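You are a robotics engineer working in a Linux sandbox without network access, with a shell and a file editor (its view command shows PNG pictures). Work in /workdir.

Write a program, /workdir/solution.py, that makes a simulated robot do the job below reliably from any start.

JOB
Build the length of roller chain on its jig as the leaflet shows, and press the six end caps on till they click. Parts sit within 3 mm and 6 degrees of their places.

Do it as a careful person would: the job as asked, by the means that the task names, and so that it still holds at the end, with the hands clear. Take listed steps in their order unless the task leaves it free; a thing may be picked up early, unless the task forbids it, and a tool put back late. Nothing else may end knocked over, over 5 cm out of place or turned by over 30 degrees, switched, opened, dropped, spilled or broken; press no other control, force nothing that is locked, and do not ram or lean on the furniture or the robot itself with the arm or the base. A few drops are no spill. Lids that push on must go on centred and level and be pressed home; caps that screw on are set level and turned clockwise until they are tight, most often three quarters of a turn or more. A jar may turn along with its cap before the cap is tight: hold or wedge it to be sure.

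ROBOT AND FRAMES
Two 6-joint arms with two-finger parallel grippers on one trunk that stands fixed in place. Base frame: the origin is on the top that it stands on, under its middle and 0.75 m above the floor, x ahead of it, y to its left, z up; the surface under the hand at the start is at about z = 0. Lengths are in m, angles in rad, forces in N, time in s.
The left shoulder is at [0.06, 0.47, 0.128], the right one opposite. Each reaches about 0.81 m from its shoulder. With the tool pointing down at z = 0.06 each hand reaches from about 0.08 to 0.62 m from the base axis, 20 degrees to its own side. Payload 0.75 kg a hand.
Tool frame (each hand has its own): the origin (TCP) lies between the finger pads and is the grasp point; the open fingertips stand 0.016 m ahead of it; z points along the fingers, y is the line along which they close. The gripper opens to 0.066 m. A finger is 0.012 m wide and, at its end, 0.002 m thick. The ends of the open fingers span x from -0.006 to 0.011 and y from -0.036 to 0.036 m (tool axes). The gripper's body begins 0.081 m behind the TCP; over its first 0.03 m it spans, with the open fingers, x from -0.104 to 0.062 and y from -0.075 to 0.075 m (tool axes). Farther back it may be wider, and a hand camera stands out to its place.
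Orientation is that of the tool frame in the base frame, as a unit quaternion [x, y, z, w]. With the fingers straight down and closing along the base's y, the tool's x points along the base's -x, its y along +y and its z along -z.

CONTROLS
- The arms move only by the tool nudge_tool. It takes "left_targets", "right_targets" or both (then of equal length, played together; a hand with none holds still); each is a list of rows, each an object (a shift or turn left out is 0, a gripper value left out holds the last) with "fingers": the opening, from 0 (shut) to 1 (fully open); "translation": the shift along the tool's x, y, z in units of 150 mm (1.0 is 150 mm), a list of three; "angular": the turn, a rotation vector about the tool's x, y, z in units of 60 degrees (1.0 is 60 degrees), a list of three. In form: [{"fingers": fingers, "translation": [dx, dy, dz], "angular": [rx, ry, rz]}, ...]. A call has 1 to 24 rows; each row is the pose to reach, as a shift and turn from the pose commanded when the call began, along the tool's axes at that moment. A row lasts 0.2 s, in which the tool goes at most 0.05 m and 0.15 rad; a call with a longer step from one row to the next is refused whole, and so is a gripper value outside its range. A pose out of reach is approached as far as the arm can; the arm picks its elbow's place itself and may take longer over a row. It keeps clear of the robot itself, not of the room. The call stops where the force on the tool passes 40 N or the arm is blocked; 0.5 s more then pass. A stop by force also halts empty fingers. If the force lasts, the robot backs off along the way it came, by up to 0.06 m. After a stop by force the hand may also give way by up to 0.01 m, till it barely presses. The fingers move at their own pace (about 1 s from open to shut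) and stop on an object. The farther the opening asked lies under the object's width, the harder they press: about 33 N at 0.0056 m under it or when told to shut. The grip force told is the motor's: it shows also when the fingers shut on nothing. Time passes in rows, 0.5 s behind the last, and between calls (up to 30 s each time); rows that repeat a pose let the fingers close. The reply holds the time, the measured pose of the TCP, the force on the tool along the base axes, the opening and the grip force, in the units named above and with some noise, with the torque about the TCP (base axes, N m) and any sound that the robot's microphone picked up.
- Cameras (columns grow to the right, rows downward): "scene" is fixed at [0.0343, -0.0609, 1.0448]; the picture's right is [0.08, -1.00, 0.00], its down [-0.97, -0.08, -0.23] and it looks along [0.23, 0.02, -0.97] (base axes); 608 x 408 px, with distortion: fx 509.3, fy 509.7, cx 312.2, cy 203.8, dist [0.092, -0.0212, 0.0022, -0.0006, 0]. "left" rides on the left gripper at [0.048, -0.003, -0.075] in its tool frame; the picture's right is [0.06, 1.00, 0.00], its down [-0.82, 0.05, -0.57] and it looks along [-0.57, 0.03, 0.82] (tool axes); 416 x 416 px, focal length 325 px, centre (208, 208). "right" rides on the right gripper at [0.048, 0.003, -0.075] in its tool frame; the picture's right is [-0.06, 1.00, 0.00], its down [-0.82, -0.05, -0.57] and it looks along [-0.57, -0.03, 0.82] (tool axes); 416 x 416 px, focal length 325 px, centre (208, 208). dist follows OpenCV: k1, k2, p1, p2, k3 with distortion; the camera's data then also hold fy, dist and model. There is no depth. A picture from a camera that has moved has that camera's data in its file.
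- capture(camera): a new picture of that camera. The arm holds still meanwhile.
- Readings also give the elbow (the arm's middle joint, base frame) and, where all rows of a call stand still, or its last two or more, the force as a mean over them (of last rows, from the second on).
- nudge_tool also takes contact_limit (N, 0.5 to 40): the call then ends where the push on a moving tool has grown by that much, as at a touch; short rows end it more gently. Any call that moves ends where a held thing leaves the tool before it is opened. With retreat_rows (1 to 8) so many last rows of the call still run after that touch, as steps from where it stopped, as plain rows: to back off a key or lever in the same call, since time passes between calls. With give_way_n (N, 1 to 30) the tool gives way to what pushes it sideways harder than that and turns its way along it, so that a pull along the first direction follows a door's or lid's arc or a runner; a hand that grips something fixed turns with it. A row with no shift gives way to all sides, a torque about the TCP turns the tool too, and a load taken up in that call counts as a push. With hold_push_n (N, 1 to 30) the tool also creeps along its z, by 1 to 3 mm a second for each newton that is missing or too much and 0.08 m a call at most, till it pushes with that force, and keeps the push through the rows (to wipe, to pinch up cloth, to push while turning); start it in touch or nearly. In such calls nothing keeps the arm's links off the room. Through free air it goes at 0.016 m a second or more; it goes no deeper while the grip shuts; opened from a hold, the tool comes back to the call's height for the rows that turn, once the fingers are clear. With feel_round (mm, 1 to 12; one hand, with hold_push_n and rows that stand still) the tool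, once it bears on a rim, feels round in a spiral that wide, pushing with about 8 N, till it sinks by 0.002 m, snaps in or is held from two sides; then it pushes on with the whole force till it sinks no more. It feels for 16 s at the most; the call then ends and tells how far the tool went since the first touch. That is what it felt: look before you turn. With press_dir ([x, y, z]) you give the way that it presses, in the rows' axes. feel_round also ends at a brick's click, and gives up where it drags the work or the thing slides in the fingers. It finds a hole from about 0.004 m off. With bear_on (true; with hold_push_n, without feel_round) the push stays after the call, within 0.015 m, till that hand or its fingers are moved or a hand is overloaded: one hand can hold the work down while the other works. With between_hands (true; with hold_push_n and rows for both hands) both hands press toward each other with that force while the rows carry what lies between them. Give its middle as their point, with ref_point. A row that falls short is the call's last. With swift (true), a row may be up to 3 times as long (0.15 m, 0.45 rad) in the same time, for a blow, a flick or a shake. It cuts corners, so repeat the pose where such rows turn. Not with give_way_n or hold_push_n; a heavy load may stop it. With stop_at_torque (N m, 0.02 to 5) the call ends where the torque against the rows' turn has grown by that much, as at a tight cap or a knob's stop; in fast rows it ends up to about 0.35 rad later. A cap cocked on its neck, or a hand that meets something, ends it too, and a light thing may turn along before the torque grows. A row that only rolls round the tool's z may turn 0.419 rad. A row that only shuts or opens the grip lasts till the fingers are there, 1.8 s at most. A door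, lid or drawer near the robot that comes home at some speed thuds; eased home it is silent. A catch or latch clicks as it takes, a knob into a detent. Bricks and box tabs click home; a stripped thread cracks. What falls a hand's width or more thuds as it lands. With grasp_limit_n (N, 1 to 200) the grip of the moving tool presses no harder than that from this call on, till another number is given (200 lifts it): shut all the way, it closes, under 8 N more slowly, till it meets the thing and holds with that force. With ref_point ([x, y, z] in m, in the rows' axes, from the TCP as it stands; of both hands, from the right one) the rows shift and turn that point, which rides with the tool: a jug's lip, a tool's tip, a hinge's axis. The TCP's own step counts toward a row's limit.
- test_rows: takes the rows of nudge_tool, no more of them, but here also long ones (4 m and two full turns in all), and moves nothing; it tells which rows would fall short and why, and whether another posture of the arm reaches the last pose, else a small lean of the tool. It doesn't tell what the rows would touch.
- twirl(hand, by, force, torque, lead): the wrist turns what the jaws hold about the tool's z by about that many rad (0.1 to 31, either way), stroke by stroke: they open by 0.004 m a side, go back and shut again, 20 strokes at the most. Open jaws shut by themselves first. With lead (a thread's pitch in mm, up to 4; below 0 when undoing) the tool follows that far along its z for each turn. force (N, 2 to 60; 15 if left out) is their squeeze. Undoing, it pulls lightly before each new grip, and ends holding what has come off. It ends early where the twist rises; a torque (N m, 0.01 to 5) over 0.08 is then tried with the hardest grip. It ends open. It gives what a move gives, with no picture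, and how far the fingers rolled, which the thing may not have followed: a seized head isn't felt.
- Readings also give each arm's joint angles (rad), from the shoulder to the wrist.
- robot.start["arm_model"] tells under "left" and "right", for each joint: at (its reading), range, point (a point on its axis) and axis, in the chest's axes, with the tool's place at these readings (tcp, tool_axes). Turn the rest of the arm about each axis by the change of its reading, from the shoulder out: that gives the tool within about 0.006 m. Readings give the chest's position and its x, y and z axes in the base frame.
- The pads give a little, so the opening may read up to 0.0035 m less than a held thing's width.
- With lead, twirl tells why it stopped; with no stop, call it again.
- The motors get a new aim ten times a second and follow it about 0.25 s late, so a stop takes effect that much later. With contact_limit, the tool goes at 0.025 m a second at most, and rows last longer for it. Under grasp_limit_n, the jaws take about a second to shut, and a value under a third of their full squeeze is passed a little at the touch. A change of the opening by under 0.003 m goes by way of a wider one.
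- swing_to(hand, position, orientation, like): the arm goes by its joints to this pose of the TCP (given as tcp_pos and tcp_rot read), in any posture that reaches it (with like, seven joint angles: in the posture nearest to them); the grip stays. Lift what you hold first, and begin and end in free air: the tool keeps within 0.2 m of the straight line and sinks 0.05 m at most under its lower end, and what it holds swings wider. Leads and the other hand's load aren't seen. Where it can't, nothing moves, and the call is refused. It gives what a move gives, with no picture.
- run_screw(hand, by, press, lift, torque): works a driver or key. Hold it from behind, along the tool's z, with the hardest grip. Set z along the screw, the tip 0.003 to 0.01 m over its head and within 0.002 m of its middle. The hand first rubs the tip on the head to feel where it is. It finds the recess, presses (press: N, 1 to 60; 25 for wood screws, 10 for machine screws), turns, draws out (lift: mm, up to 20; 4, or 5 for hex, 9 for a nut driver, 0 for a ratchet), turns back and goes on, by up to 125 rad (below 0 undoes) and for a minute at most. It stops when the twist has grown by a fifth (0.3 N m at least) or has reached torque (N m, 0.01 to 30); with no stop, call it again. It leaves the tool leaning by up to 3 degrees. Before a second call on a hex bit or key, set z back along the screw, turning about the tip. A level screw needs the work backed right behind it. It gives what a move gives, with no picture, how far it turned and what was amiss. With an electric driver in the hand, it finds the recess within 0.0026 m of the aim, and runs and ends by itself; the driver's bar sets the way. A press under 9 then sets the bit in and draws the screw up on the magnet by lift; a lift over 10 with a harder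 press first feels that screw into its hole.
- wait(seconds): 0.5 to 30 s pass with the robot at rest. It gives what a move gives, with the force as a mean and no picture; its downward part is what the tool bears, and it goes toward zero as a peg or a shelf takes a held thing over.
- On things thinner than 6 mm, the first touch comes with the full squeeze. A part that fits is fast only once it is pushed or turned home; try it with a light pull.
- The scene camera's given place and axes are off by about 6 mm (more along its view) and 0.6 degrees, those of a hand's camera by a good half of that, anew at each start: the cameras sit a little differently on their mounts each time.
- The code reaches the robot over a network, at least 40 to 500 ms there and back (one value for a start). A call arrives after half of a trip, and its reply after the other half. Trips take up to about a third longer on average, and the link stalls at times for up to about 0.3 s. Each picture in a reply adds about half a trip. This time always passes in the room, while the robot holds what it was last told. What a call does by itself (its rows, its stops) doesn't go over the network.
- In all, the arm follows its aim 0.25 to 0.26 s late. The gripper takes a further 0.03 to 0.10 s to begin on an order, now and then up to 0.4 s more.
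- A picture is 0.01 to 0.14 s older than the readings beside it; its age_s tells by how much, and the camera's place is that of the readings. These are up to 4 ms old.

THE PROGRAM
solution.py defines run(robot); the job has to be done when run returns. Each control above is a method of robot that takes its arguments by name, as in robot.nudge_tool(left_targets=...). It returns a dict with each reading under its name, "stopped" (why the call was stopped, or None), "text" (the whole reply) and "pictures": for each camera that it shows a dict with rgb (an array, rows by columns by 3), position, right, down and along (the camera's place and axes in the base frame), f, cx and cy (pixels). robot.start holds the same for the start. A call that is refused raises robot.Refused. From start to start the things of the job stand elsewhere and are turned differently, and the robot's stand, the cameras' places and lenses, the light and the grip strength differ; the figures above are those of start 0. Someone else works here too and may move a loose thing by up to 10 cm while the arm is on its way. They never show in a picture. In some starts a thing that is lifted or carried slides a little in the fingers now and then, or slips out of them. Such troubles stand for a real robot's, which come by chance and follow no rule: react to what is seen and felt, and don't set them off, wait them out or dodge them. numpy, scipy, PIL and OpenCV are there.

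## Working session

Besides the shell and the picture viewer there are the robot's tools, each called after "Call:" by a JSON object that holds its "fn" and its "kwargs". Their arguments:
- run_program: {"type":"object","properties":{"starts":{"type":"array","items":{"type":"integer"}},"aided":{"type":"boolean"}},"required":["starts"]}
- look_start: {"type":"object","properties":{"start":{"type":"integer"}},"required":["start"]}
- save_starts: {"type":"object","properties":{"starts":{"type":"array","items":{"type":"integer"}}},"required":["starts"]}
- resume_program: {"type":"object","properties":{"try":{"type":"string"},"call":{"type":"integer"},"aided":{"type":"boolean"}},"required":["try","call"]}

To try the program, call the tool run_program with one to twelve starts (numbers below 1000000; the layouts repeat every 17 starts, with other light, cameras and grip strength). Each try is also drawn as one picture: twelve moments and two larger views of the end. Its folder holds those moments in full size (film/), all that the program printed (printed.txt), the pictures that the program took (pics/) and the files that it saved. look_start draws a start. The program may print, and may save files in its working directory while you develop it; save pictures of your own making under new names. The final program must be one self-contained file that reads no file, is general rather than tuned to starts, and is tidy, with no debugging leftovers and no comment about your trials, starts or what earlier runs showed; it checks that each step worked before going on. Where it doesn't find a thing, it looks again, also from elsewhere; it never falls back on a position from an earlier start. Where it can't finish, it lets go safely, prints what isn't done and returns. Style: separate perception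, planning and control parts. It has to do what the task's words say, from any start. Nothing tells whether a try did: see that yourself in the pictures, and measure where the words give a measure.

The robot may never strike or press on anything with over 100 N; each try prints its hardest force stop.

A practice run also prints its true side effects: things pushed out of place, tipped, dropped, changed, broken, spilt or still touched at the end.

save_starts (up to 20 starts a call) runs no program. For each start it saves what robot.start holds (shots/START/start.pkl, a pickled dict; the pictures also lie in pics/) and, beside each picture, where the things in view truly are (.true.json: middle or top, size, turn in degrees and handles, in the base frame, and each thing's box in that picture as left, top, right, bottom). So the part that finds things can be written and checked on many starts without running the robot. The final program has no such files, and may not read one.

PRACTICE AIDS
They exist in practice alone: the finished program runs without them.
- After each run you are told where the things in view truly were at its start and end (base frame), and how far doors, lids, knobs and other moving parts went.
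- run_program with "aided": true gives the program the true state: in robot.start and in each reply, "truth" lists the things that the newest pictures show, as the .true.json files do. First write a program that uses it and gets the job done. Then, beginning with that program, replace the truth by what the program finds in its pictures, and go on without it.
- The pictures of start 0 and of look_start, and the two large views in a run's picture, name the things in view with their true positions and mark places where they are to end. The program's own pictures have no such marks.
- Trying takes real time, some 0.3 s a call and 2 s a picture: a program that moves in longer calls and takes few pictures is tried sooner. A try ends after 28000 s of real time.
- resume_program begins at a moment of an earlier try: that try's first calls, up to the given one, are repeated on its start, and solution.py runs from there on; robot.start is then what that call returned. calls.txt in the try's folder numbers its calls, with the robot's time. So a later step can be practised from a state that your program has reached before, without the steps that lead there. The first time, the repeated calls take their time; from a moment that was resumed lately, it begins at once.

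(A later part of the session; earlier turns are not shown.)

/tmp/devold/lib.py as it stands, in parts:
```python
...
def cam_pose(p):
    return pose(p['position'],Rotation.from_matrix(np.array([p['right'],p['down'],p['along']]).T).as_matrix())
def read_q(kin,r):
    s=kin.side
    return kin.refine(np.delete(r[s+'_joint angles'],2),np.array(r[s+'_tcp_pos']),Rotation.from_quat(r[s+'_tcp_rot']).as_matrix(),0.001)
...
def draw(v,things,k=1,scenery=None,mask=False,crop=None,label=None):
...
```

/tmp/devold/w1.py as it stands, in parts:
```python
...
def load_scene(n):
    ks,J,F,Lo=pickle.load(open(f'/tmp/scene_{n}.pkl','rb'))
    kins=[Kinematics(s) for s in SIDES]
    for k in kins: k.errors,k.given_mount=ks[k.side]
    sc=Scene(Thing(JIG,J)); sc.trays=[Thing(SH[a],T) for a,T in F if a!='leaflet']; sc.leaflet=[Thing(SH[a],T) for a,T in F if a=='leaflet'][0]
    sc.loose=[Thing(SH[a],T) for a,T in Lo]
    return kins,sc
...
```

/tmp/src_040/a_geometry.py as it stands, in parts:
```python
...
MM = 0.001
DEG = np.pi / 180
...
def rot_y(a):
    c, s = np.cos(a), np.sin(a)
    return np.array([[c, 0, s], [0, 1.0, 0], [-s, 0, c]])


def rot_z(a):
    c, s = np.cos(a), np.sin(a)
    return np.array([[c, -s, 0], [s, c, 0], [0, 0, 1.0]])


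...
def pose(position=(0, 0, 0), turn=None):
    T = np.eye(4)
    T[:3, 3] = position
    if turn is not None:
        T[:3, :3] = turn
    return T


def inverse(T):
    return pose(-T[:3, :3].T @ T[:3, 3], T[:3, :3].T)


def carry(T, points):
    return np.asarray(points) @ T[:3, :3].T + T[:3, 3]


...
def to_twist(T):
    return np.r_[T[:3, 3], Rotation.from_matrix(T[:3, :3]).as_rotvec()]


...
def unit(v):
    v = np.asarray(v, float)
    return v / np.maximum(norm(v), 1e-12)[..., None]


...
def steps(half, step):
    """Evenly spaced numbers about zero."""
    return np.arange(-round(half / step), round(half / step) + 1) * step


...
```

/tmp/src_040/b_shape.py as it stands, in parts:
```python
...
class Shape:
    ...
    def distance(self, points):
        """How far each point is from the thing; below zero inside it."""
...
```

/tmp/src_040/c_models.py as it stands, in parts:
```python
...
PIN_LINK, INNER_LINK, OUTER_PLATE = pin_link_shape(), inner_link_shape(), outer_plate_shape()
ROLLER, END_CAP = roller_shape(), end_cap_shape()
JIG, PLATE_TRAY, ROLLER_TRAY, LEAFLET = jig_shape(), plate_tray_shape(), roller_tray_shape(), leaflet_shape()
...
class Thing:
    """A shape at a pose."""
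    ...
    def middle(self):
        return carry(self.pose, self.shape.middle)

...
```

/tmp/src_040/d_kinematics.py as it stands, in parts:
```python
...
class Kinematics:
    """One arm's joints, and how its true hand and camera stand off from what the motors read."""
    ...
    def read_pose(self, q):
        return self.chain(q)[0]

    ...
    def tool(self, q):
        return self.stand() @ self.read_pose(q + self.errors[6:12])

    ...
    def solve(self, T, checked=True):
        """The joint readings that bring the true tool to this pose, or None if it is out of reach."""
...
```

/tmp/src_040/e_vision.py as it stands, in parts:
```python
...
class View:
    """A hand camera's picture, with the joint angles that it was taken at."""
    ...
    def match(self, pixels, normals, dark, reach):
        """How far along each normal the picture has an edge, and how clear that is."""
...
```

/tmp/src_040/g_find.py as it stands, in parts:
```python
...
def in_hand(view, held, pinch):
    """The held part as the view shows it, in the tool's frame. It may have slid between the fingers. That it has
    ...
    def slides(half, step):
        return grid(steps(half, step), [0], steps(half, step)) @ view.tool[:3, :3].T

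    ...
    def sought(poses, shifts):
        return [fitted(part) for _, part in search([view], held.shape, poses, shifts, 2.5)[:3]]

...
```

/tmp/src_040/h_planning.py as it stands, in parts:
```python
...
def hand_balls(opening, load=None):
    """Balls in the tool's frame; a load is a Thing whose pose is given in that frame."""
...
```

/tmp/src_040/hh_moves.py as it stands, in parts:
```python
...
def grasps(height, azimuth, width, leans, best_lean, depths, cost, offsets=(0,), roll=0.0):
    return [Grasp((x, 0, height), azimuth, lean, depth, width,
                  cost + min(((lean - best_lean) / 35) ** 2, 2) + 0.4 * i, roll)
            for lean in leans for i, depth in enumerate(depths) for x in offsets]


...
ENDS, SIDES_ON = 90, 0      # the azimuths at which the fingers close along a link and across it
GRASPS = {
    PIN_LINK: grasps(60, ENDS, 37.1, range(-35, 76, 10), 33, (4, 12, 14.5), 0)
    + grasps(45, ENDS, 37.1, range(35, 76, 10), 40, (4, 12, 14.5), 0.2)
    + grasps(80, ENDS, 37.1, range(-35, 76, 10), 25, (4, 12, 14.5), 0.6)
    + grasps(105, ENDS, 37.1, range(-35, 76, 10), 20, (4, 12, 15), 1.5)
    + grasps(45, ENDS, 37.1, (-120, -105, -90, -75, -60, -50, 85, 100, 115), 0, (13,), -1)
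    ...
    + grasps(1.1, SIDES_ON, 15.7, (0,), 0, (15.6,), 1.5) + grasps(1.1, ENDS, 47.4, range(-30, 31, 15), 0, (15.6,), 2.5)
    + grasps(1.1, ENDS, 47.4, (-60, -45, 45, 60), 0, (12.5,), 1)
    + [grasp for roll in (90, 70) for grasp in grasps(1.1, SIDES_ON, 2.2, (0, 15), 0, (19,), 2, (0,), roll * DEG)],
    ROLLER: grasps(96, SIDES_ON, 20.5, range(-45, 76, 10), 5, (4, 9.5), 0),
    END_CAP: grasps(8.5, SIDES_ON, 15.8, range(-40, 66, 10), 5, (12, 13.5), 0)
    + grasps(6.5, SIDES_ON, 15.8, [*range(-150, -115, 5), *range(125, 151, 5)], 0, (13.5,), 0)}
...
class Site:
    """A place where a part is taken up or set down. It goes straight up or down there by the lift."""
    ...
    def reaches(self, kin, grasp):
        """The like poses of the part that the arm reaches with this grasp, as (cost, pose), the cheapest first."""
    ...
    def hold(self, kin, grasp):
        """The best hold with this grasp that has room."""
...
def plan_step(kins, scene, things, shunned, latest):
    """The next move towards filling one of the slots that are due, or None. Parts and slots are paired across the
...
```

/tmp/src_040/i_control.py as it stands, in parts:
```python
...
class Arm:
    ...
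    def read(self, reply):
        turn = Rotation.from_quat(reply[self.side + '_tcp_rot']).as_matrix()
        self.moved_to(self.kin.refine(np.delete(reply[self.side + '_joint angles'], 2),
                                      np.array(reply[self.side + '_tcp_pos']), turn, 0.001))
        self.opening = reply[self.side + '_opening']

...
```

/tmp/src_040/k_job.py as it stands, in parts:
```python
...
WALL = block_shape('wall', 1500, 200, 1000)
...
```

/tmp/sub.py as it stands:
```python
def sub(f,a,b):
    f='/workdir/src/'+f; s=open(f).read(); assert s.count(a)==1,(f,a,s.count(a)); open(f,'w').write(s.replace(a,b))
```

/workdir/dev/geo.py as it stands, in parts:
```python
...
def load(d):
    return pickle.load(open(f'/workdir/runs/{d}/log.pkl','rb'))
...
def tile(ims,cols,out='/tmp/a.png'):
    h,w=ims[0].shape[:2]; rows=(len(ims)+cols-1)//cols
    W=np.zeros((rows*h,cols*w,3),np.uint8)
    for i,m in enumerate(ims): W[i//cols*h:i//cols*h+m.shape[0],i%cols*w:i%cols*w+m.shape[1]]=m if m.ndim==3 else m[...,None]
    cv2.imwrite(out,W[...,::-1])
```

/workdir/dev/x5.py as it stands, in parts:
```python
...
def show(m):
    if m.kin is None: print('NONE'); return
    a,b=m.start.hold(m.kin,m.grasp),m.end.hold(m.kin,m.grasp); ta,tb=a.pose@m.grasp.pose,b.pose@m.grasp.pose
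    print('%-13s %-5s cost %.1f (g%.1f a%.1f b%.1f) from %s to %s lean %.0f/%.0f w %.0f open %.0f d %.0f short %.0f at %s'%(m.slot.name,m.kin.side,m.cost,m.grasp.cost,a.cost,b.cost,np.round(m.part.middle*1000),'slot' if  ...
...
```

Call:
{"fn": "resume_program", "kwargs": {"try": "040_start329", "call": 4, "aided": true}}

```text
start 329: the program ran to its end; ended at 10 s after 0 calls; force stops 0; side effects: none; picture: runs/041_start329/film.png
truly, at the start (base frame, m): pin link middle [0.45, 0.284, 0.073], turned 22.0 degrees; outer plate middle [0.217, 0.3, 0.025], turned -90.0 degrees; pin link middle [0.103, 0.225, 0.073], turned -126.0 degrees; outer plate middle [0.217, 0.23, 0.025], turned -90.0 degrees; pin link middle [0.394, -0.103, 0.073], turned 129.0 degrees; outer plate middle [0.217, 0.16, 0.025], turned -90.0 degrees; inner link middle [0.225, 0.084, 0.007], turned -150.0 degrees; inner link middle [0.152, 0.311, 0.007], turned 33.0 degrees; conveyor roller middle [0.292, -0.25, 0.07], turned -101.0 degrees; conveyor roller middle [0.28, -0.314, 0.07], turned -101.0 degrees; conveyor roller middle [0.267, -0.378, 0.07], turned -101.0 degrees; conveyor roller middle [0.351, -0.262, 0.07], turned -101.0 degrees; conveyor roller middle [0.338, -0.325, 0.07], turned -101.0 degrees; conveyor roller middle [0.326, -0.389, 0.07], turned -101.0 degrees; end cap middle [0.191, -0.231, 0.023], turned -101.0 degrees; end cap middle [0.179, -0.295, 0.023], turned -101.0 degrees
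truly, at the end (base frame, m): pin link middle [0.45, 0.284, 0.073], turned 22.0 degrees; outer plate middle [0.217, 0.3, 0.025], turned -90.0 degrees; pin link middle [0.103, 0.225, 0.073], turned -126.0 degrees; outer plate middle [0.217, 0.23, 0.025], turned -90.0 degrees; pin link middle [0.394, -0.103, 0.073], turned 129.0 degrees; outer plate middle [0.217, 0.16, 0.025], turned -90.0 degrees; inner link middle [0.225, 0.084, 0.007], turned -150.0 degrees; inner link middle [0.152, 0.311, 0.007], turned 33.0 degrees; conveyor roller middle [0.292, -0.25, 0.07], turned -101.0 degrees; conveyor roller middle [0.28, -0.314, 0.07], turned -101.0 degrees; conveyor roller middle [0.267, -0.378, 0.07], turned -101.0 degrees; conveyor roller middle [0.351, -0.262, 0.07], turned -101.0 degrees; conveyor roller middle [0.338, -0.325, 0.07], turned -101.0 degrees; conveyor roller middle [0.326, -0.389, 0.07], turned -101.0 degrees; end cap middle [0.191, -0.231, 0.023], turned -101.0 degrees; end cap middle [0.179, -0.295, 0.023], turned -101.0 degrees
None
time: 10.2
left_tcp_pos: [0.2047, 0.3395, 0.6772]
left_tcp_rot: [-0.456, 0.642, -0.607, 0.107]
left_ft_force: [0.2, 1.0, 9.8]
left_wrist_torque: [-0.12, -0.11, 0.05]
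left_opening: 0.0659
left_gripper_force: 0.0
left_joint angles: [-0.702, -0.347, 0.0, 0.534, 1.438, 1.792, 1.824]
left_elbow: [0.0251, 0.4402, 0.4299]
left hand out of reach, approached as far as the arm can: row 21 (row 21: the arm is stretched; short by 0.006 m and 0.017 rad)
right_tcp_pos: [0.2872, -0.4515, 0.3003]
right_tcp_rot: [0.002, 1.0, 0.001, -0.002]
right_ft_force: [4.4, 0.1, 3.5]
right_wrist_torque: [-0.08, 0.19, -0.02]
right_opening: 0.0659
right_gripper_force: 0.0
right_joint angles: [0.079, -0.401, 0.0, 1.728, 0.002, 1.819, 0.086]
right_elbow: [-0.002, -0.4749, 0.427]
left joints allow a turn about the tool's z of: [4.887, -1.222]
chest position: [-0.0001, 0.0, 0.1279]
chest axes: [[1.0, 0.0, 0.0], [0.0, 1.0, 0.0], [0.0, 0.0, 1.0]]
```

```bash
cd /workdir; cp dev/final_040.py solution.py; cmp solution.py runs/040_start329/solution.py && echo restored
```

```text
restored
```

Call:
{"fn": "run_program", "kwargs": {"starts": [335,336,337,338,339,348], "aided": false}}

```text
start 335: the program ran to its end; ended at 1775 s after 934 calls; force stops 0; side effects: none; picture: runs/042_start335/film.png
truly, at the start (base frame, m): pin link middle [0.361, 0.375, 0.073], turned -162.0 degrees; outer plate middle [0.166, 0.277, 0.025], turned -86.0 degrees; pin link middle [0.362, 0.01, 0.073], turned -62.0 degrees; outer plate middle [0.17, 0.207, 0.025], turned -86.0 degrees; pin link middle [0.212, -0.175, 0.073], turned 67.0 degrees; outer plate middle [0.174, 0.138, 0.025], turned -86.0 degrees; inner link middle [0.307, 0.082, 0.007], turned 159.0 degrees; inner link middle [0.114, 0.247, 0.007], turned -41.0 degrees; conveyor roller middle [0.299, -0.293, 0.07], turned -83.0 degrees; conveyor roller middle [0.307, -0.358, 0.07],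 turned -83.0 degrees; conveyor roller middle [0.314, -0.422, 0.07], turned -83.0 degrees; conveyor roller middle [0.359, -0.286, 0.07], turned -83.0 degrees; conveyor roller middle [0.366, -0.351, 0.07], turned -83.0 degrees; conveyor roller middle [0.374, -0.415, 0.07], turned -83.0 degrees; end cap middle [0.198, -0.305, 0.023], turned -83.0 degrees; end cap middle [0.205, -0.369, 0.023], turned -83.0 degrees
truly, at the end (base frame, m): pin link middle [0.26, -0.036, 0.084], turned -90.0 degrees; outer plate middle [0.26, -0.036, 0.037], turned 90.0 degrees; pin link middle [0.26, -0.164, 0.084], turned 90.0 degrees; outer plate middle [0.26, -0.1, 0.037], turned 90.0 degrees; pin link middle [0.26, -0.1, 0.084], turned 90.0 degrees; outer plate middle [0.26, -0.164, 0.037], turned -91.0 degrees; inner link middle [0.26, -0.132, 0.029], turned -91.0 degrees; inner link middle [0.26, -0.068, 0.029], turned 90.0 degrees; conveyor roller middle [0.261, -0.052, 0.092], turned 98.0 degrees; conveyor roller middle [0.26, -0.116, 0.092], turned -63.0 degrees; conveyor roller middle [0.26, -0.179, 0.092], turned -173.0 degrees; conveyor roller middle [0.261, -0.02, 0.092], turned -124.0 degrees; conveyor roller middle [0.26, -0.084, 0.092], turned -130.0 degrees; conveyor roller middle [0.26, -0.148, 0.092], turned 72.0 degrees; end cap middle [0.26, -0.052, 0.154], turned -85.0 degrees; end cap middle [0.26, -0.116, 0.154], turned 30.0 degrees
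The chain is built.

start 336: the program ran to its end; ended at 1990 s after 926 calls; force stops 0; side effects: none; picture: runs/042_start336/film.png
truly, at the start (base frame, m): pin link middle [0.39, 0.091, 0.073], turned 16.0 degrees; outer plate middle [0.105, 0.254, 0.025], turned -71.0 degrees; pin link middle [0.401, 0.311, 0.073], turned 148.0 degrees; outer plate middle [0.128, 0.188, 0.025], turned -71.0 degrees; pin link middle [0.355, -0.159, 0.073], turned -2.0 degrees; outer plate middle [0.152, 0.122, 0.025], turned -71.0 degrees; inner link middle [0.391, 0.24, 0.007], turned -58.0 degrees; inner link middle [0.327, 0.009, 0.007], turned -100.0 degrees; conveyor roller middle [0.311, -0.306, 0.07], turned -108.0 degrees; conveyor roller middle [0.29, -0.368, 0.07], turned -108.0 degrees; conveyor roller middle [0.27, -0.429, 0.07], turned -108.0 degrees; conveyor roller middle [0.368, -0.324, 0.07], turned -108.0 degrees; conveyor roller middle [0.348, -0.386, 0.07], turned -108.0 degrees; conveyor roller middle [0.327, -0.448, 0.07], turned -108.0 degrees; end cap middle [0.214, -0.274, 0.023], turned -108.0 degrees; end cap middle [0.193, -0.336, 0.023], turned -108.0 degrees
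truly, at the end (base frame, m): pin link middle [0.26, -0.1, 0.084], turned -90.0 degrees; outer plate middle [0.26, -0.036, 0.037], turned 90.0 degrees; pin link middle [0.26, -0.036, 0.084], turned -90.0 degrees; outer plate middle [0.26, -0.1, 0.037], turned 90.0 degrees; pin link middle [0.26, -0.164, 0.084], turned -90.0 degrees; outer plate middle [0.26, -0.163, 0.037], turned -89.0 degrees; inner link middle [0.26, -0.068, 0.029], turned 90.0 degrees; inner link middle [0.26, -0.132, 0.029], turned 90.0 degrees; conveyor roller middle [0.26, -0.02, 0.092], turned -83.0 degrees; conveyor roller middle [0.26, -0.084, 0.092], turned 89.0 degrees; conveyor roller middle [0.26, -0.148, 0.092], turned 98.0 degrees; conveyor roller middle [0.26, -0.052, 0.092], turned 67.0 degrees; conveyor roller middle [0.26, -0.115, 0.092], turned 68.0 degrees; conveyor roller middle [0.26, -0.179, 0.092], turned 54.0 degrees; end cap middle [0.26, -0.02, 0.154], turned 3.0 degrees; end cap middle [0.26, -0.084, 0.154], turned -174.0 degrees
The chain is built.

start 337: the program ran to its end; ended at 1747 s after 947 calls; force stops 0; side effects: none; picture: runs/042_start337/film.png
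truly, at the start (base frame, m): pin link middle [0.141, 0.291, 0.073], turned 30.0 degrees; outer plate middle [0.217, 0.45, 0.025], turned -90.0 degrees; pin link middle [0.383, 0.129, 0.073], turned 78.0 degrees; outer plate middle [0.217, 0.38, 0.025], turned -90.0 degrees; pin link middle [0.144, 0.209, 0.073], turned -116.0 degrees; outer plate middle [0.217, 0.31, 0.025], turned -90.0 degrees; inner link middle [0.219, 0.528, 0.007], turned -78.0 degrees; inner link middle [0.319, 0.531, 0.007], turned 133.0 degrees; conveyor roller middle [0.312, -0.151, 0.07], turned -85.0 degrees; conveyor roller middle [0.317, -0.216, 0.07], turned -85.0 degrees; conveyor roller middle [0.323, -0.28, 0.07], turned -85.0 degrees; conveyor roller middle [0.371, -0.146, 0.07], turned -85.0 degrees; conveyor roller middle [0.377, -0.21, 0.07], turned -85.0 degrees; conveyor roller middle [0.382, -0.275, 0.07], turned -85.0 degrees; end cap middle [0.21, -0.16, 0.023], turned -85.0 degrees; end cap middle [0.215, -0.224, 0.023], turned -85.0 degrees
truly, at the end (base frame, m): pin link middle [0.26, 0.163, 0.084], turned -90.0 degrees; outer plate middle [0.26, 0.164, 0.037], turned 89.0 degrees; pin link middle [0.26, 0.037, 0.084], turned 90.0 degrees; outer plate middle [0.26, 0.1, 0.037], turned 90.0 degrees; pin link middle [0.26, 0.1, 0.084], turned -90.0 degrees; outer plate middle [0.26, 0.037, 0.037], turned 89.0 degrees; inner link middle [0.26, 0.069, 0.029], turned -90.0 degrees; inner link middle [0.26, 0.132, 0.029], turned -89.0 degrees; conveyor roller middle [0.26, 0.148, 0.092], turned -90.0 degrees; conveyor roller middle [0.26, 0.084, 0.092], turned 179.0 degrees; conveyor roller middle [0.26, 0.021, 0.092], turned 141.0 degrees; conveyor roller middle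 [0.26, 0.179, 0.092], turned -151.0 degrees; conveyor roller middle [0.26, 0.116, 0.092], turned 5.0 degrees; conveyor roller middle [0.26, 0.052, 0.092], turned 116.0 degrees; end cap middle [0.26, 0.147, 0.154], turned -90.0 degrees; end cap middle [0.26, 0.084, 0.154], turned 157.0 degrees
The chain is built.

start 338: the program ran to its end; ended at 2089 s after 996 calls; force stops 0; side effects: none; picture: runs/042_start338/film.png
truly, at the start (base frame, m): pin link middle [0.304, 0.424, 0.073], turned -121.0 degrees; outer plate middle [0.212, 0.33, 0.025], turned -90.0 degrees; pin link middle [0.394, -0.019, 0.073], turned -142.0 degrees; outer plate middle [0.211, 0.26, 0.025], turned -90.0 degrees; pin link middle [0.406, 0.313, 0.073], turned -51.0 degrees; outer plate middle [0.211, 0.19, 0.025], turned -90.0 degrees; inner link middle [0.195, 0.028, 0.007], turned -62.0 degrees; inner link middle [0.31, -0.013, 0.007], turned 92.0 degrees; conveyor roller middle [0.303, -0.267, 0.07], turned -106.0 degrees; conveyor roller middle [0.285, -0.329, 0.07], turned -106.0 degrees; conveyor roller middle [0.267, -0.392, 0.07], turned -106.0 degrees; conveyor roller middle [0.36, -0.283, 0.07], turned -106.0 degrees; conveyor roller middle [0.343, -0.345, 0.07], turned -106.0 degrees; conveyor roller middle [0.325, -0.408, 0.07], turned -106.0 degrees; end cap middle [0.205, -0.239, 0.023], turned -106.0 degrees; end cap middle [0.187, -0.301, 0.023], turned -106.0 degrees
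truly, at the end (base frame, m): pin link middle [0.26, 0.064, 0.084], turned -90.0 degrees; outer plate middle [0.26, 0.064, 0.037], turned -90.0 degrees; pin link middle [0.26, -0.063, 0.084], turned 90.0 degrees; outer plate middle [0.26, 0.0, 0.037], turned -90.0 degrees; pin link middle [0.26, 0.0, 0.084], turned -90.0 degrees; outer plate middle [0.26, -0.063, 0.037], turned 90.0 degrees; inner link middle [0.26, 0.032, 0.029], turned -90.0 degrees; inner link middle [0.26, -0.032, 0.029], turned -90.0 degrees; conveyor roller middle [0.26, 0.08, 0.092], turned 107.0 degrees; conveyor roller middle [0.26, 0.016, 0.092], turned -102.0 degrees; conveyor roller middle [0.26, -0.047, 0.092], turned -141.0 degrees; conveyor roller middle [0.26, 0.048, 0.092], turned 52.0 degrees; conveyor roller middle [0.26, -0.016, 0.092], turned 78.0 degrees; conveyor roller middle [0.26, -0.079, 0.092], turned -96.0 degrees; end cap middle [0.26, 0.08, 0.154], turned -48.0 degrees; end cap middle [0.26, 0.016, 0.154], turned -168.0 degrees
The chain is built.

start 339: the program ran to its end; ended at 1890 s after 923 calls; force stops 0; side effects: none; picture: runs/042_start339/film.png
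truly, at the start (base frame, m): pin link middle [0.099, 0.184, 0.073], turned -146.0 degrees; outer plate middle [0.202, 0.28, 0.025], turned -89.0 degrees; pin link middle [0.409, 0.001, 0.073], turned 141.0 degrees; outer plate middle [0.202, 0.21, 0.025], turned -89.0 degrees; pin link middle [0.416, 0.225, 0.073], turned -63.0 degrees; outer plate middle [0.203, 0.14, 0.025], turned -89.0 degrees; inner link middle [0.191, 0.346, 0.007], turned 146.0 degrees; inner link middle [0.149, -0.118, 0.007], turned 25.0 degrees; conveyor roller middle [0.272, -0.329, 0.07], turned -68.0 degrees; conveyor roller middle [0.297, -0.389, 0.07], turned -68.0 degrees; conveyor roller middle [0.322, -0.449, 0.07], turned -68.0 degrees; conveyor roller middle [0.328, -0.306, 0.07], turned -68.0 degrees; conveyor roller middle [0.352, -0.366, 0.07], turned -68.0 degrees; conveyor roller middle [0.377, -0.426, 0.07], turned -68.0 degrees; end cap middle [0.178, -0.368, 0.023], turned -68.0 degrees; end cap middle [0.203, -0.428, 0.023], turned -68.0 degrees
truly, at the end (base frame, m): pin link middle [0.26, -0.1, 0.084], turned 90.0 degrees; outer plate middle [0.26, -0.036, 0.037], turned 90.0 degrees; pin link middle [0.26, -0.163, 0.084], turned -90.0 degrees; outer plate middle [0.26, -0.1, 0.037], turned 91.0 degrees; pin link middle [0.26, -0.037, 0.084], turned 90.0 degrees; outer plate middle [0.307, -0.163, 0.001], turned -109.0 degrees; inner link middle [0.26, -0.068, 0.029], turned -89.0 degrees; inner link middle [0.26, -0.131, 0.029], turned -90.0 degrees; conveyor roller middle [0.272, -0.329, 0.07], turned -68.0 degrees; conveyor roller middle [0.297, -0.389, 0.07], turned -68.0 degrees; conveyor roller middle [0.322, -0.449, 0.07], turned -68.0 degrees; conveyor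 roller middle [0.328, -0.306, 0.07], turned -68.0 degrees; conveyor roller middle [0.352, -0.366, 0.07], turned -68.0 degrees; conveyor roller middle [0.377, -0.426, 0.07], turned -68.0 degrees; end cap middle [0.178, -0.368, 0.023], turned -68.0 degrees; end cap middle [0.203, -0.428, 0.023], turned -68.0 degrees
Setback: outer plate 3 is not in its place
Setback: no outer plate is found within reach
Setback: no outer plate is found within reach
Setback: no outer plate is found within reach
Setback: no outer plate is found within reach
Setback: no outer plate is found within reach
Not done: outer plate 3, roller 1, roller 2, roller 3, roller 4, roller 5, roller 6, end cap 1, end cap 2, end cap 3, end cap 4, end cap 5, end cap 6

start 348: the program ran to its end; ended at 2733 s after 1306 calls; force stops 0; side effects: none; picture: runs/042_start348/film.png
truly, at the start (base frame, m): pin link middle [0.187, 0.262, 0.073], turned 42.0 degrees; outer plate middle [0.216, 0.493, 0.025], turned -88.0 degrees; pin link middle [0.231, 0.48, 0.031], turned -83.0 degrees; outer plate middle [0.224, 0.422, 0.025], turned -88.0 degrees; pin link middle [0.153, 0.148, 0.073], turned 53.0 degrees; outer plate middle [0.226, 0.352, 0.025], turned -88.0 degrees; inner link middle [0.407, 0.206, 0.007], turned 120.0 degrees; conveyor roller middle [0.219, -0.122, 0.07], turned -100.0 degrees; conveyor roller middle [0.207, -0.186, 0.07], turned -100.0 degrees; conveyor roller middle [0.196, -0.25, 0.07], turned -100.0 degrees; conveyor roller middle [0.278, -0.133, 0.07], turned -100.0 degrees; conveyor roller middle [0.266, -0.197, 0.07], turned -100.0 degrees; conveyor roller middle [0.255, -0.261, 0.07], turned -100.0 degrees; end cap middle [0.119, -0.104,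 0.023], turned -100.0 degrees; end cap middle [0.107, -0.168, 0.023], turned -100.0 degrees; end cap middle [0.095, -0.232, 0.023], turned -100.0 degrees
truly, at the end (base frame, m): pin link middle [0.26, 0.164, 0.084], turned -90.0 degrees; outer plate middle [0.26, 0.163, 0.037], turned 90.0 degrees; pin link middle [0.26, 0.037, 0.084], turned -90.0 degrees; outer plate middle [0.26, 0.1, 0.037], turned -90.0 degrees; pin link middle [0.26, 0.1, 0.084], turned 90.0 degrees; outer plate middle [0.26, 0.037, 0.037], turned 90.0 degrees; inner link middle [0.26, 0.132, 0.029], turned -90.0 degrees; inner link middle [0.26, 0.069, 0.029], turned -90.0 degrees; conveyor roller middle [0.26, 0.179, 0.092], turned 158.0 degrees; conveyor roller middle [0.261, 0.116, 0.092], turned -107.0 degrees; conveyor roller middle [0.26, 0.053, 0.092], turned 105.0 degrees; conveyor roller middle [0.26, 0.148, 0.092], turned -147.0 degrees; conveyor roller middle [0.26, 0.084, 0.092], turned -112.0 degrees; conveyor roller middle [0.26, 0.021, 0.092], turned -75.0 degrees; end cap middle [0.26, 0.179, 0.154], turned -129.0 degrees; end cap middle [0.26, 0.116, 0.154], turned -102.0 degrees
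Setback: the pin link lies badly in the fingers
The chain is built.
```

```bash
cd /workdir/dev; cat > d9.py <<'EOF'
from x5 import *
kins,sc=load_scene(118)
for s in sc.slots: s.filled=s.shape in (PIN_LINK,INNER_LINK)
P=sorted([s for s in sc.slots if s.shape is OUTER_PLATE],key=lambda s:s.middle[1]); P[1].filled=P[2].filled=True
sc.loose=[p for p in sc.loose if p.shape in (ROLLER,END_CAP)]
part=Thing(OUTER_PLATE,pose([0.307,-0.163,0.0],rot_z(-109*DEG))); sc.loose.append(part)
things=sc.things+[Thing(WALL, pose([0.3, sc.jig.pose[1, 3] + 0.78, 0]))]
print('jig',sc.jig.pose[:3,3],JIG.low,JIG.high,'leaflet',sc.leaflet.pose[:3,3])
t=time.time(); m=plan_step(kins,sc,things,[],None); print(m,time.time()-t)
if m: show(m)
rest=[t for t in things if t is not part]; st=Site(OUTER_PLATE,part.pose,rest)
for k in kins:
  for g in GRASPS[OUTER_PLATE]:
    for c,T in st.reaches(k,g):
        q=k.solve(T@g.pose); b=hand_balls(min(g.width+0.004,0.066)); X=carry(T@g.pose,b[:,:3])
        d=[((t.distance(X)-b[:,3]).min(),t.shape.name) for t in rest]+[((X[:,2]-b[:,3]).min(),'table')]
        if min(d)[0]>-0.012: print(k.side,'w%.0f'%(g.width*1000),np.round((T@g.pose)[:3,2],2),'d%.1f'%(g.pinch[2]*1000),'%.1f'%c,'%.1f %s'%(min(d)[0]*1000,min(d)[1]),st.hold(k,g).cost)
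EOF
python d9.py; cd ..; python - <<'EOF'
import glob,json,os,numpy as np,cv2
fs=sorted(glob.glob('runs/042_start339/pics/*.json'),key=lambda f:int(os.path.basename(f).split('_')[0]))
P=[np.array(json.load(open(f))['position']) for f in fs]
print(len(fs),' '.join('%s%s'%(os.path.basename(f)[:5],np.round(p*100).astype(int).tolist()) for f,p in zip(fs,P) if 330<int(os.path.basename(f).split('_')[0])<560).replace(', ',','))
EOF
```

```text
jig [ 0.3 -0.1  0. ] [-0.1 -0.   0. ] [0.1 0.  0. ] leaflet [0.5 0.  0. ]
None 8.714001178741455
right w47 [-0.5  0.2 -0.9] d15.6 0.0 -1.9 table inf
right w47 [-0.2  0.1 -1. ] d15.6 0.0 -3.1 jig inf
right w47 [-0.5  0.2 -0.9] d15.6 0.0 -4.5 pin link inf
right w47 [-0.7  0.2 -0.7] d12.5 0.0 -10.4 leaflet inf
right w47 [-0.7  0.2 -0.7] d12.5 0.0 -5.3 table inf
285 336_r[35,-13,23] 342_r[36,-13,20] 355_r[46,-13,27] 358_r[8,-14,27] 362_l[14,31,29] 364_l[28,46,27] 368_l[20,21,12] 385_l[25,4,24] 396_l[25,4,21] 406_l[7,-3,27] 408_l[1,7,25] 410_l[0,21,27] 412_l[20,14,29] 416_l[20,21,15] 430_l[26,-10,28] 436_l[26,-10,24] 444_l[1,1,25] 446_l[9,-2,28] 449_r[14,-4,27] 452_r[29,-4,27] 455_r[21,5,9] 465_r[27,-26,22] 475_r[27,-25,19] 477_r[27,-25,21] 491_r[27,-26,16] 493_r[27,-27,16] 500_r[27,-27,16] 502_r[27,-27,17] 510_r[27,-27,16] 512_r[27,-27,17] 521_r[28,-27,16] 523_r[28,-27,17] 532_r[28,-28,16] 534_r[28,-28,17] 540_r[28,-29,15] 552_r[45,-16,27] 555_r[8,-17,27]
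```

View /workdir/runs/042_start339/film.png

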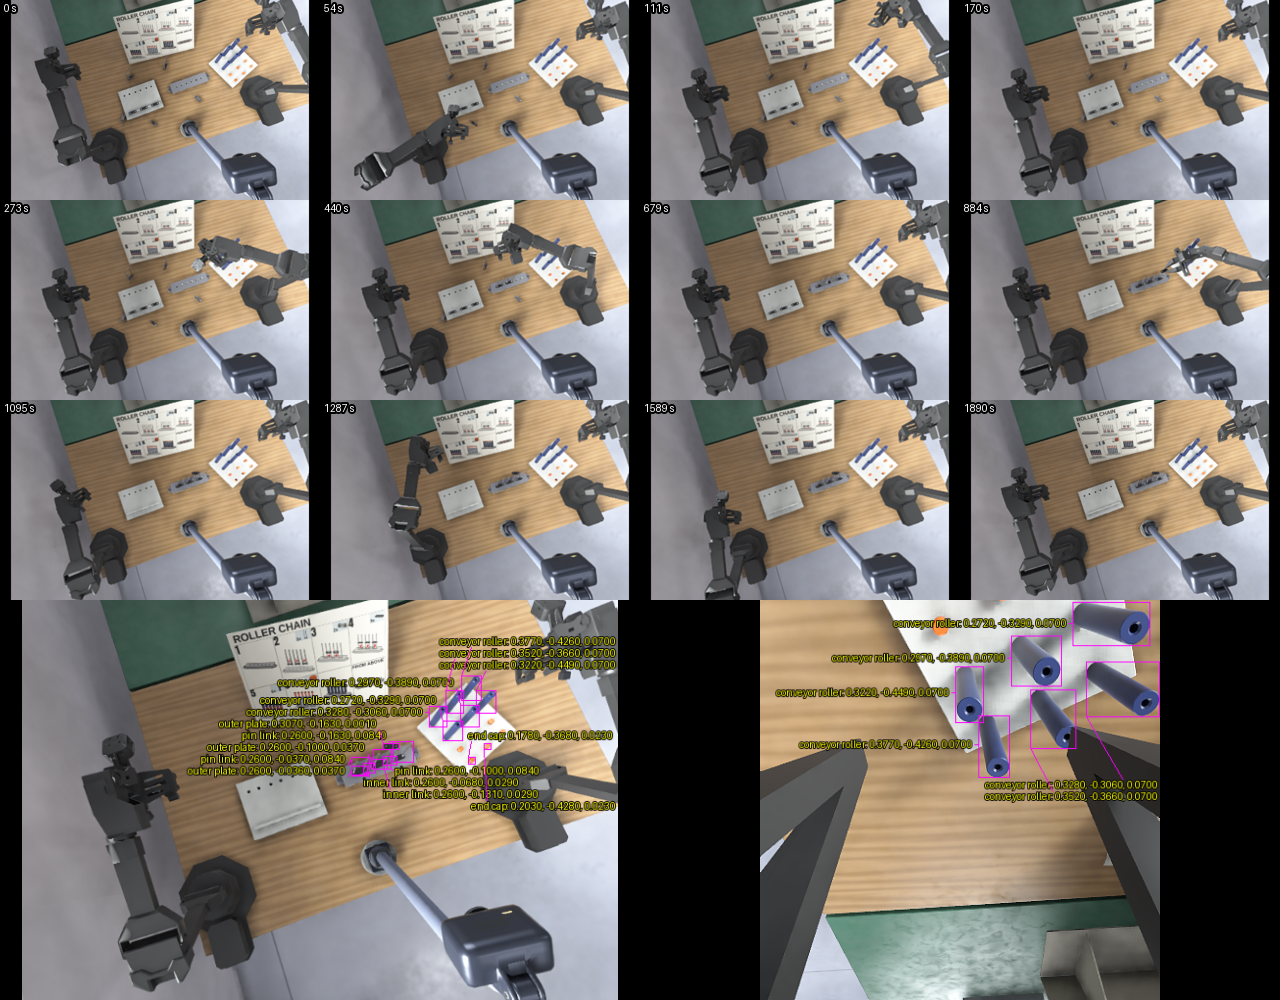

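```bash
cd /workdir; python - <<'EOF'
import glob,json,os,numpy as np,cv2
ims=[]
for n in (455,465,475,477,491,493,500,502,510,521,532,540):
    im=cv2.imread(f'runs/042_start339/pics/{n}_right.png')[::-1,::-1][110:400,60:356]; im=cv2.resize(im,None,fx=1.3,fy=1.3,interpolation=cv2.INTER_CUBIC); cv2.putText(im,str(n),(4,20),0,0.7,(0,0,255),2); ims.append(im)
    j=json.load(open(f'runs/042_start339/pics/{n}_right.json')); print(n,j['position'],j['along'])
cv2.imwrite('/tmp/a.png',np.vstack([np.hstack(ims[i:i+4]) for i in range(0,12,4)]))
EOF
grep -n "def in_hand" -A32 src/g_find.py src/e_vision.py | cut -d- -f3- | head -50
```

```text
455 [0.2134, 0.0475, 0.093] [-0.0557, 0.9537, -0.2955]
465 [0.2659, -0.2576, 0.2179] [-0.0566, 0.9594, -0.2761]
475 [0.2736, -0.2489, 0.194] [-0.0427, 0.963, -0.266]
477 [0.2744, -0.2495, 0.2071] [-0.0431, 0.9638, -0.2634]
491 [0.2719, -0.2637, 0.1561] [-0.0685, 0.9968, 0.0425]
493 [0.2713, -0.2671, 0.1601] [-0.0836, 0.9964, 0.0129]
500 [0.273, -0.2721, 0.1601] [-0.0445, 0.999, -0.0058]
502 [0.2723, -0.2734, 0.1722] [-0.0457, 0.9989, -0.0131]
510 [0.27, -0.274, 0.16] [-0.0523, 0.9986, -0.0056]
521 [0.2751, -0.2732, 0.1589] [-0.0732, 0.9973, 0.0039]
532 [0.2752, -0.2759, 0.1585] [-0.0912, 0.9958, 0.0074]
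540 [0.2768, -0.2931, 0.1518] [-0.1217, 0.9926, -0.0033]
src/g_find.py:161:def in_hand(view, held, pinch):
    """The held part as the view shows it, in the tool's frame. It may have slid between the fingers. That it has
    turned there is believed only if the view shows it clearly, since a part that is seen end on may seem so anyway."""
    def slides(half, step):
        return grid(steps(half, step), [0], steps(half, step)) @ view.tool[:3, :3].T

    def fitted(part):
        fit([view], [Guess(part, [1.5 * MM, 0.5 * MM, 1.5 * MM, 0.015, 0.03, 0.06], about)], (7, 5, 3, 2, 1.5))
        part.share, amount = support([view], part)
        part.evidence = (part.share - 0.2) * amount
        return part

    def sought(poses, shifts):
        return [fitted(part) for _, part in search([view], held.shape, poses, shifts, 2.5)[:3]]

    expected = view.tool @ held.pose
    about = view.tool @ pose(pinch, frame_along([0, 1, 0], held.pose[:3, 2] + 0.01 * UP))
    same = fitted(Thing(held.shape, expected))
    slid = sought([shifted(expected, slide) for slide in slides(12 * MM, 4 * MM)], slides(2.4 * MM, 1.2 * MM))
    turned = sought([about @ pose(turn=rot_y(turn)) @ inverse(about) @ expected for turn in steps(28, 2) * DEG],
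                    slides(12 * MM, 1.2 * MM))
    best = max([same] + slid,
               key=lambda part: part.share + 0.04 * (part is same) - 0.005 * norm(part.middle - same.middle) / MM)
    best = max([best] + [part for part in turned if part.share > best.share + 0.1 and part.evidence > best.evidence],
               key=lambda part: part.share)
    best.pose = inverse(view.tool) @ best.pose
    return best


# ======================================================================================================
# Perception: what is known of the table
# ======================================================================================================
```

View /tmp/a.png

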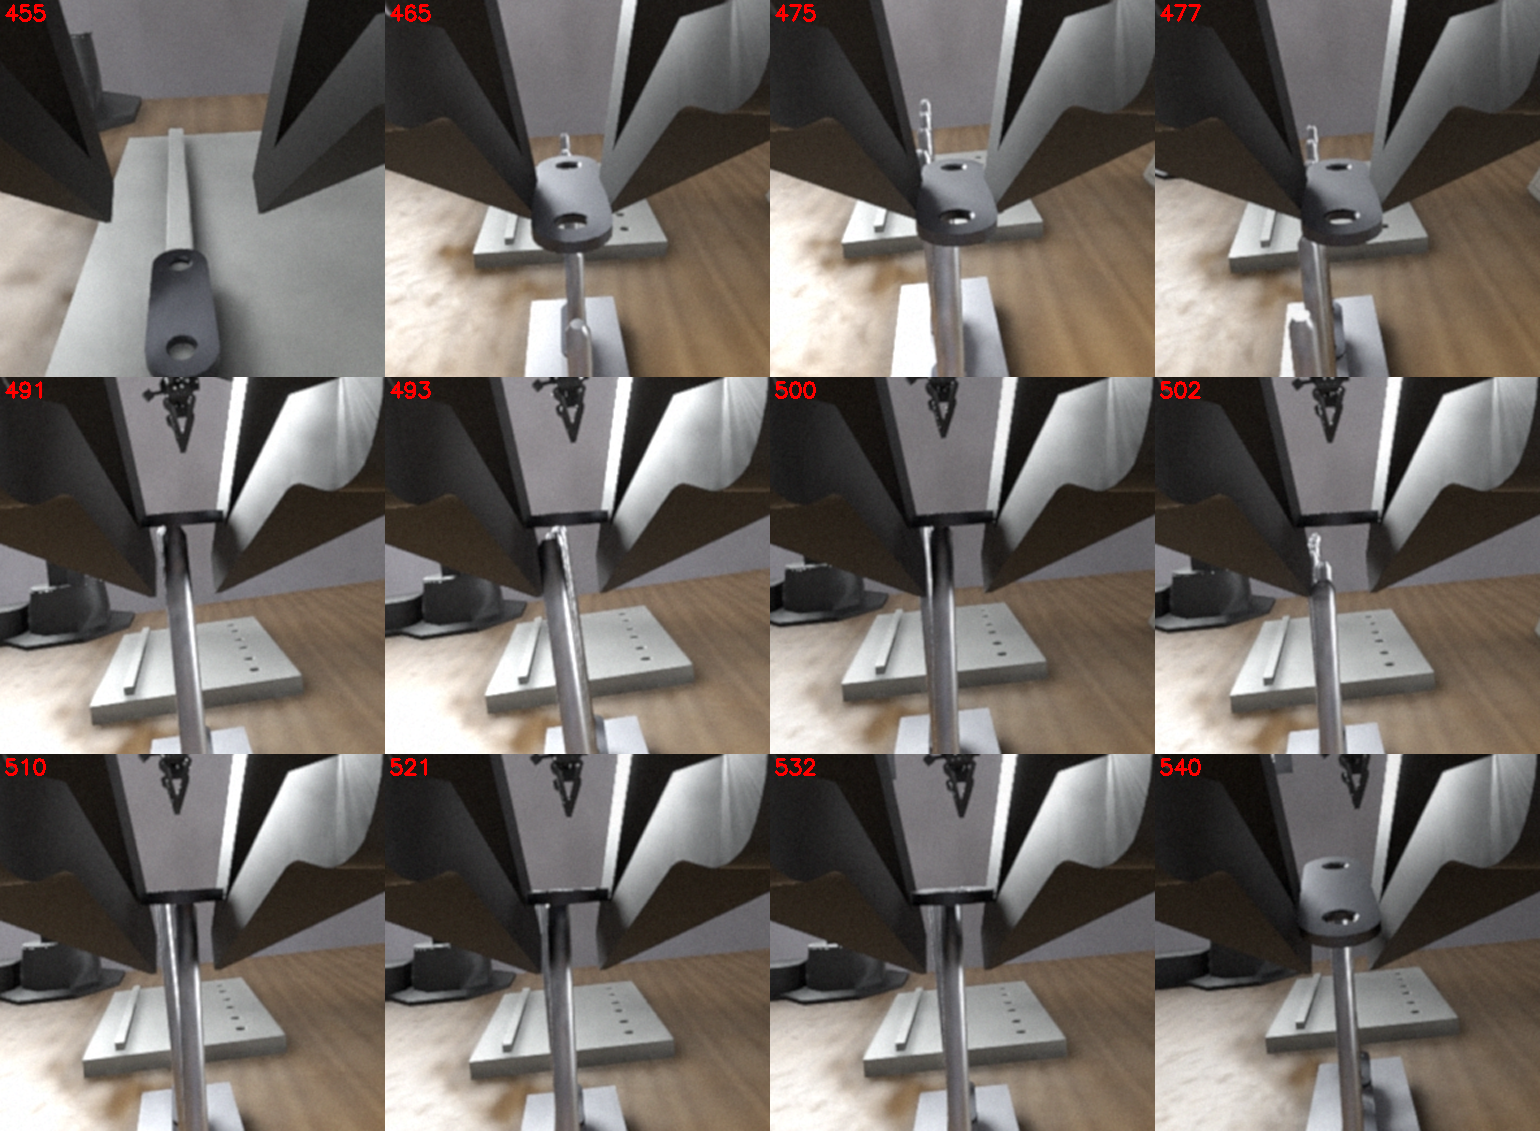

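```bash
cd /workdir/dev; cat > d10.py <<'EOF'
from lib import *
import json
R='/workdir/runs/042_start339/pics/'
def pic(n):
    j=json.load(open(R+n+'.json')); j={k:np.array(v) if isinstance(v,list) else v for k,v in j.items()}; j['rgb']=cv2.imread(R+n+'.png')[...,::-1].copy(); return j
k=Kinematics('right'); st=pickle.load(open('/workdir/shots/16/start.pkl','rb'))
k.given_mount=inverse(k.read_pose(read_q(k,st)))@cam_pose(st['pictures']['right'])
def view(n):
    p=pic('%d_right'%n); T=cam_pose(p)@inverse(k.given_mount); return View(p,k,k.solve(T,False),0.0145)
v=view(465); print('lean',np.degrees(np.arccos(-v.tool[2,2])))
best=None
for g in GRASPS[OUTER_PLATE][:8]:
    s=in_hand(v,Thing(OUTER_PLATE,inverse(g.pose)),g.pinch); print(round(np.arccos(-g.pose[2,2])/DEG),round(s.share,2),to_twist(pose(-g.pinch)@s.pose@g.pose@pose(g.pinch))*[1000,1000,1000,57,57,57])
    if best is None or s.share>best[0].share: best=s,g
held,g=best; ims=[]
for n in (465,475,477,491,493):
    v=view(n); held=in_hand(v,held,g.pinch); print(n,round(held.share,2),round(held.evidence),to_twist(pose(-g.pinch)@held.pose@g.pose@pose(g.pinch))*[1000,1000,1000,57,57,57],'tilt in world %.1f'%np.degrees(np.arccos(abs((v.tool@held.pose)[2,2]))))
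    t=Thing(OUTER_PLATE,v.tool@held.pose); ims.append(draw(v,[t],3,crop=(t.middle,330),label=str(n)))
tile(ims,5)
EOF
timeout 200 python d10.py
cat > d11.py <<'EOF'
import glob,re,numpy as np,collections
C=collections.Counter(); out=[]
for f in sorted(glob.glob('/workdir/runs/0[23]*/notes.txt')):
    cur=None;seq=[]
    for l in open(f):
        m=re.match(r'#\d+ MOVE (\D+) \d \w+ .*\] (slot|\[)',l)
        if m: cur=[m.group(1),f.split('/')[3],l[:6],[]]; out.append(cur)
        m=re.match(r'#\d+ in hand ([\d.]+) \[(.*)\]',l)
        if m and cur: cur[3].append([float(m.group(1))]+[float(x) for x in m.group(2).split()])
for name,run,at,S in out:
    if not S: continue
    S=np.array(S); C[name]+=1; big=np.abs(S[:,5]-S[0,5]).max()
    if big>6 and name in('outer plate','inner link'): print(name,run,at,'ry',S[:,5].round().tolist(),'share',S[:,0].tolist())
print(C)
EOF
python d11.py | cut -c1-230
```

```text
lean 38.85839328414944
30 0.13 [ -5.52  -0.36 -14.38  -1.06  -0.07   1.91]
20 0.12 [-11.8   -0.13  11.07  -0.87   0.06   2.07]
10 0.11 [ -6.95  -0.32 -10.58  -0.38   0.07   2.25]
0 0.26 [-2.49  0.28  7.03 -0.42 23.96  2.1 ]
10 0.48 [-4.2   0.64 12.36 -0.26 29.1  -0.31]
20 0.46 [-1.57  0.48  7.04 -0.2  21.05 -0.02]
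30 0.45 [-4.1   0.64 12.15 -0.37  9.35 -0.25]
40 0.47 [-3.41  0.67 10.8  -0.22 -0.05  0.03]
465 0.51 15 [-4.11  0.98 12.06 -0.6  29.05 -1.42] tilt in world 2.9
475 0.7 15 [-11.61   1.25   7.91  -0.9   47.7   -2.4 ] tilt in world 18.5
477 0.58 11 [-11.36   1.3   10.39  -0.95  48.06  -2.52] tilt in world 18.8
491 0.47 10 [-25.48   1.31  19.73  -1.05  46.07  -2.53] tilt in world 1.1
493 0.52 12 [-25.12   1.48  19.76  -1.08  45.09  -2.81] tilt in world 0.6
inner link 029_start190 #700 M ry [-2.0, 16.0] share [0.74, 0.75]
outer plate 029_start203 #894 M ry [-1.0, 25.0] share [0.68, 0.42]
Counter({'roller': 270, 'end cap': 266, 'pin link': 170, 'outer plate': 139, 'inner link': 100})
```

View /tmp/a.png

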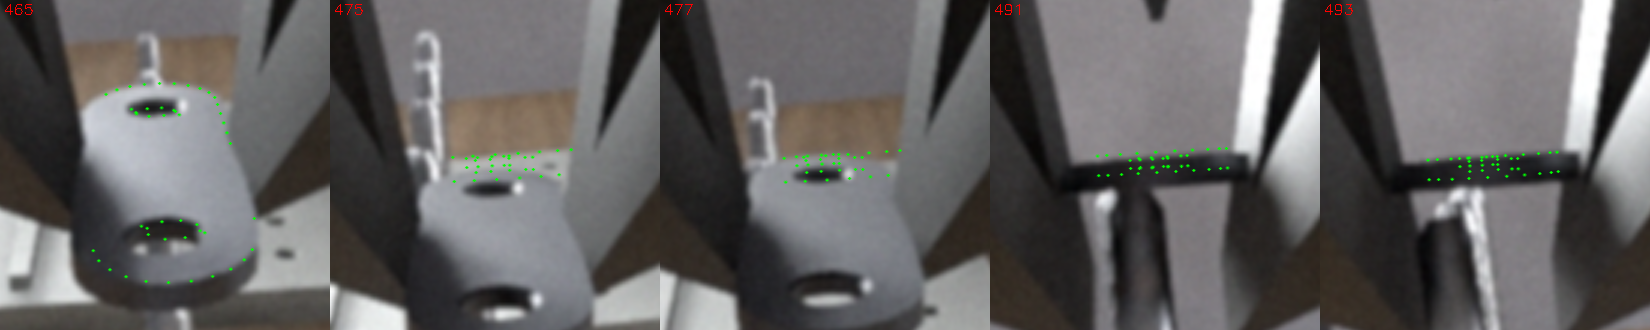

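```bash
cd /workdir/src; python - <<'EOF'
exec(open('/tmp/sub.py').read())
sub('g_find.py', """    turned there is believed only if the view shows it clearly, since a part that is seen end on may seem so anyway.\"\"\"
""", """    turned there is believed only if the view shows it clearly, since a part that is seen end on may seem so anyway,
    and a plate that is seen edge on is a mere line, which any edge behind it bears out.\"\"\"
    def facing(T):
        return abs(unit(view.eye - T[:3, 3]) @ T[:3, 2]) if held.shape is OUTER_PLATE else 1.0

    def plain(T):
        return facing(T) >= min(np.sin(9 * DEG), 0.6 * facing(expected))

""")
sub('g_find.py', """    turned = sought([about @ pose(turn=rot_y(turn)) @ inverse(about) @ expected for turn in steps(28, 2) * DEG],
                    slides(12 * MM, 1.2 * MM))
""", """    turned = [about @ pose(turn=rot_y(turn)) @ inverse(about) @ expected for turn in steps(28, 2) * DEG]
    turned = [part for part in sought(list(filter(plain, turned)), slides(12 * MM, 1.2 * MM)) if plain(part.pose)]
""")
sub('hh_moves.py', """    + grasps(1.1, ENDS, 47.4, (-60, -45, 45, 60), 0, (12.5,), 1)
""", """    + grasps(1.1, ENDS, 47.4, (-60, -45, 45, 60), 0, (12.5,), 1)
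    + [grasp for azimuth, width in ((ENDS, 47.4), (SIDES_ON, 15.7)) for height in (2.6, 3.8)    # if it lies hemmed in
       for grasp in grasps(height, azimuth, width, (-42, -36, -30, -22, 22, 30, 36, 42), 0, (15.6,), 8 + height)]
""")
EOF
cd ../dev; sed -i 's/for g in GRASPS\[OUTER_PLATE\]\[:8\]/for g in GRASPS[OUTER_PLATE][7:8]/' d10.py; (OMP_NUM_THREADS=1 timeout 100 python d10.py) & 
cat > d12.py <<'EOF'
from x5 import *
kins,sc=load_scene(118)
for s in sc.slots: s.filled=s.shape in (PIN_LINK,INNER_LINK)
P=sorted([s for s in sc.slots if s.shape is OUTER_PLATE],key=lambda s:s.middle[1]); P[1].filled=P[2].filled=True
sc.loose=[p for p in sc.loose if p.shape in (ROLLER,END_CAP)]
rest=sc.things+[Thing(WALL, pose([0.3, sc.jig.pose[1, 3] + 0.78, 0]))]
rng=np.random.default_rng(1); old=new=n=0
while n<24:
    T=pose([0.26+rng.choice([-1,1])*rng.uniform(0.035,0.08),rng.uniform(-0.19,-0.01),0],rot_z(rng.uniform(0,np.pi)))
    if sc.jig.distance(carry(T,OUTER_PLATE.corners)).min()<0.001: continue
    n+=1; st=Site(OUTER_PLATE,T,rest); ok=lambda G: any(st.hold(k,g).pose is not None for g in G for k in kins)
    a=ok([g for g in GRASPS[OUTER_PLATE] if g.cost<9]); old+=a; new+=a or ok([g for g in GRASPS[OUTER_PLATE] if g.cost>=9])
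print(n,'graspable before',old,'now',new)
part=Thing(OUTER_PLATE,pose([0.307,-0.163,0.0],rot_z(-109*DEG))); sc.loose.append(part)
t=time.time(); m=plan_step(kins,sc,rest+[part],[],None); print(time.time()-t)
if m: show(m)
EOF
OMP_NUM_THREADS=1 timeout 150 python d12.py; wait
```

```text
lean 38.85839328414944
40 0.47 [-3.41  0.67 10.8  -0.22 -0.05  0.03]
465 0.5 14 [-3.41  0.92 10.63 -0.57 -0.35 -0.45] tilt in world 2.9
475 0.41 10 [-2.85  1.11 10.09 -1.51 -2.36 -1.5 ] tilt in world 1.9
477 0.52 15 [-2.08  1.11 10.19 -1.07 -0.03 -1.07] tilt in world 1.0
491 0.26 2 [-0.33  1.15 -4.54 -0.92 -1.05 -0.79] tilt in world 18.4
493 0.42 8 [  2.72   0.76 -11.66  -2.48   3.49  -2.59] tilt in world 12.3
24 graspable before 8 now 24
11.67706036567688
outer plate 3 right cost 21.2 (g13.2 a8.0 b0.0) from [ 307. -163.    1.] to slot lean 42/42 w 47 open 51 d 16 short 0 at [0.  0.  3.8]
```

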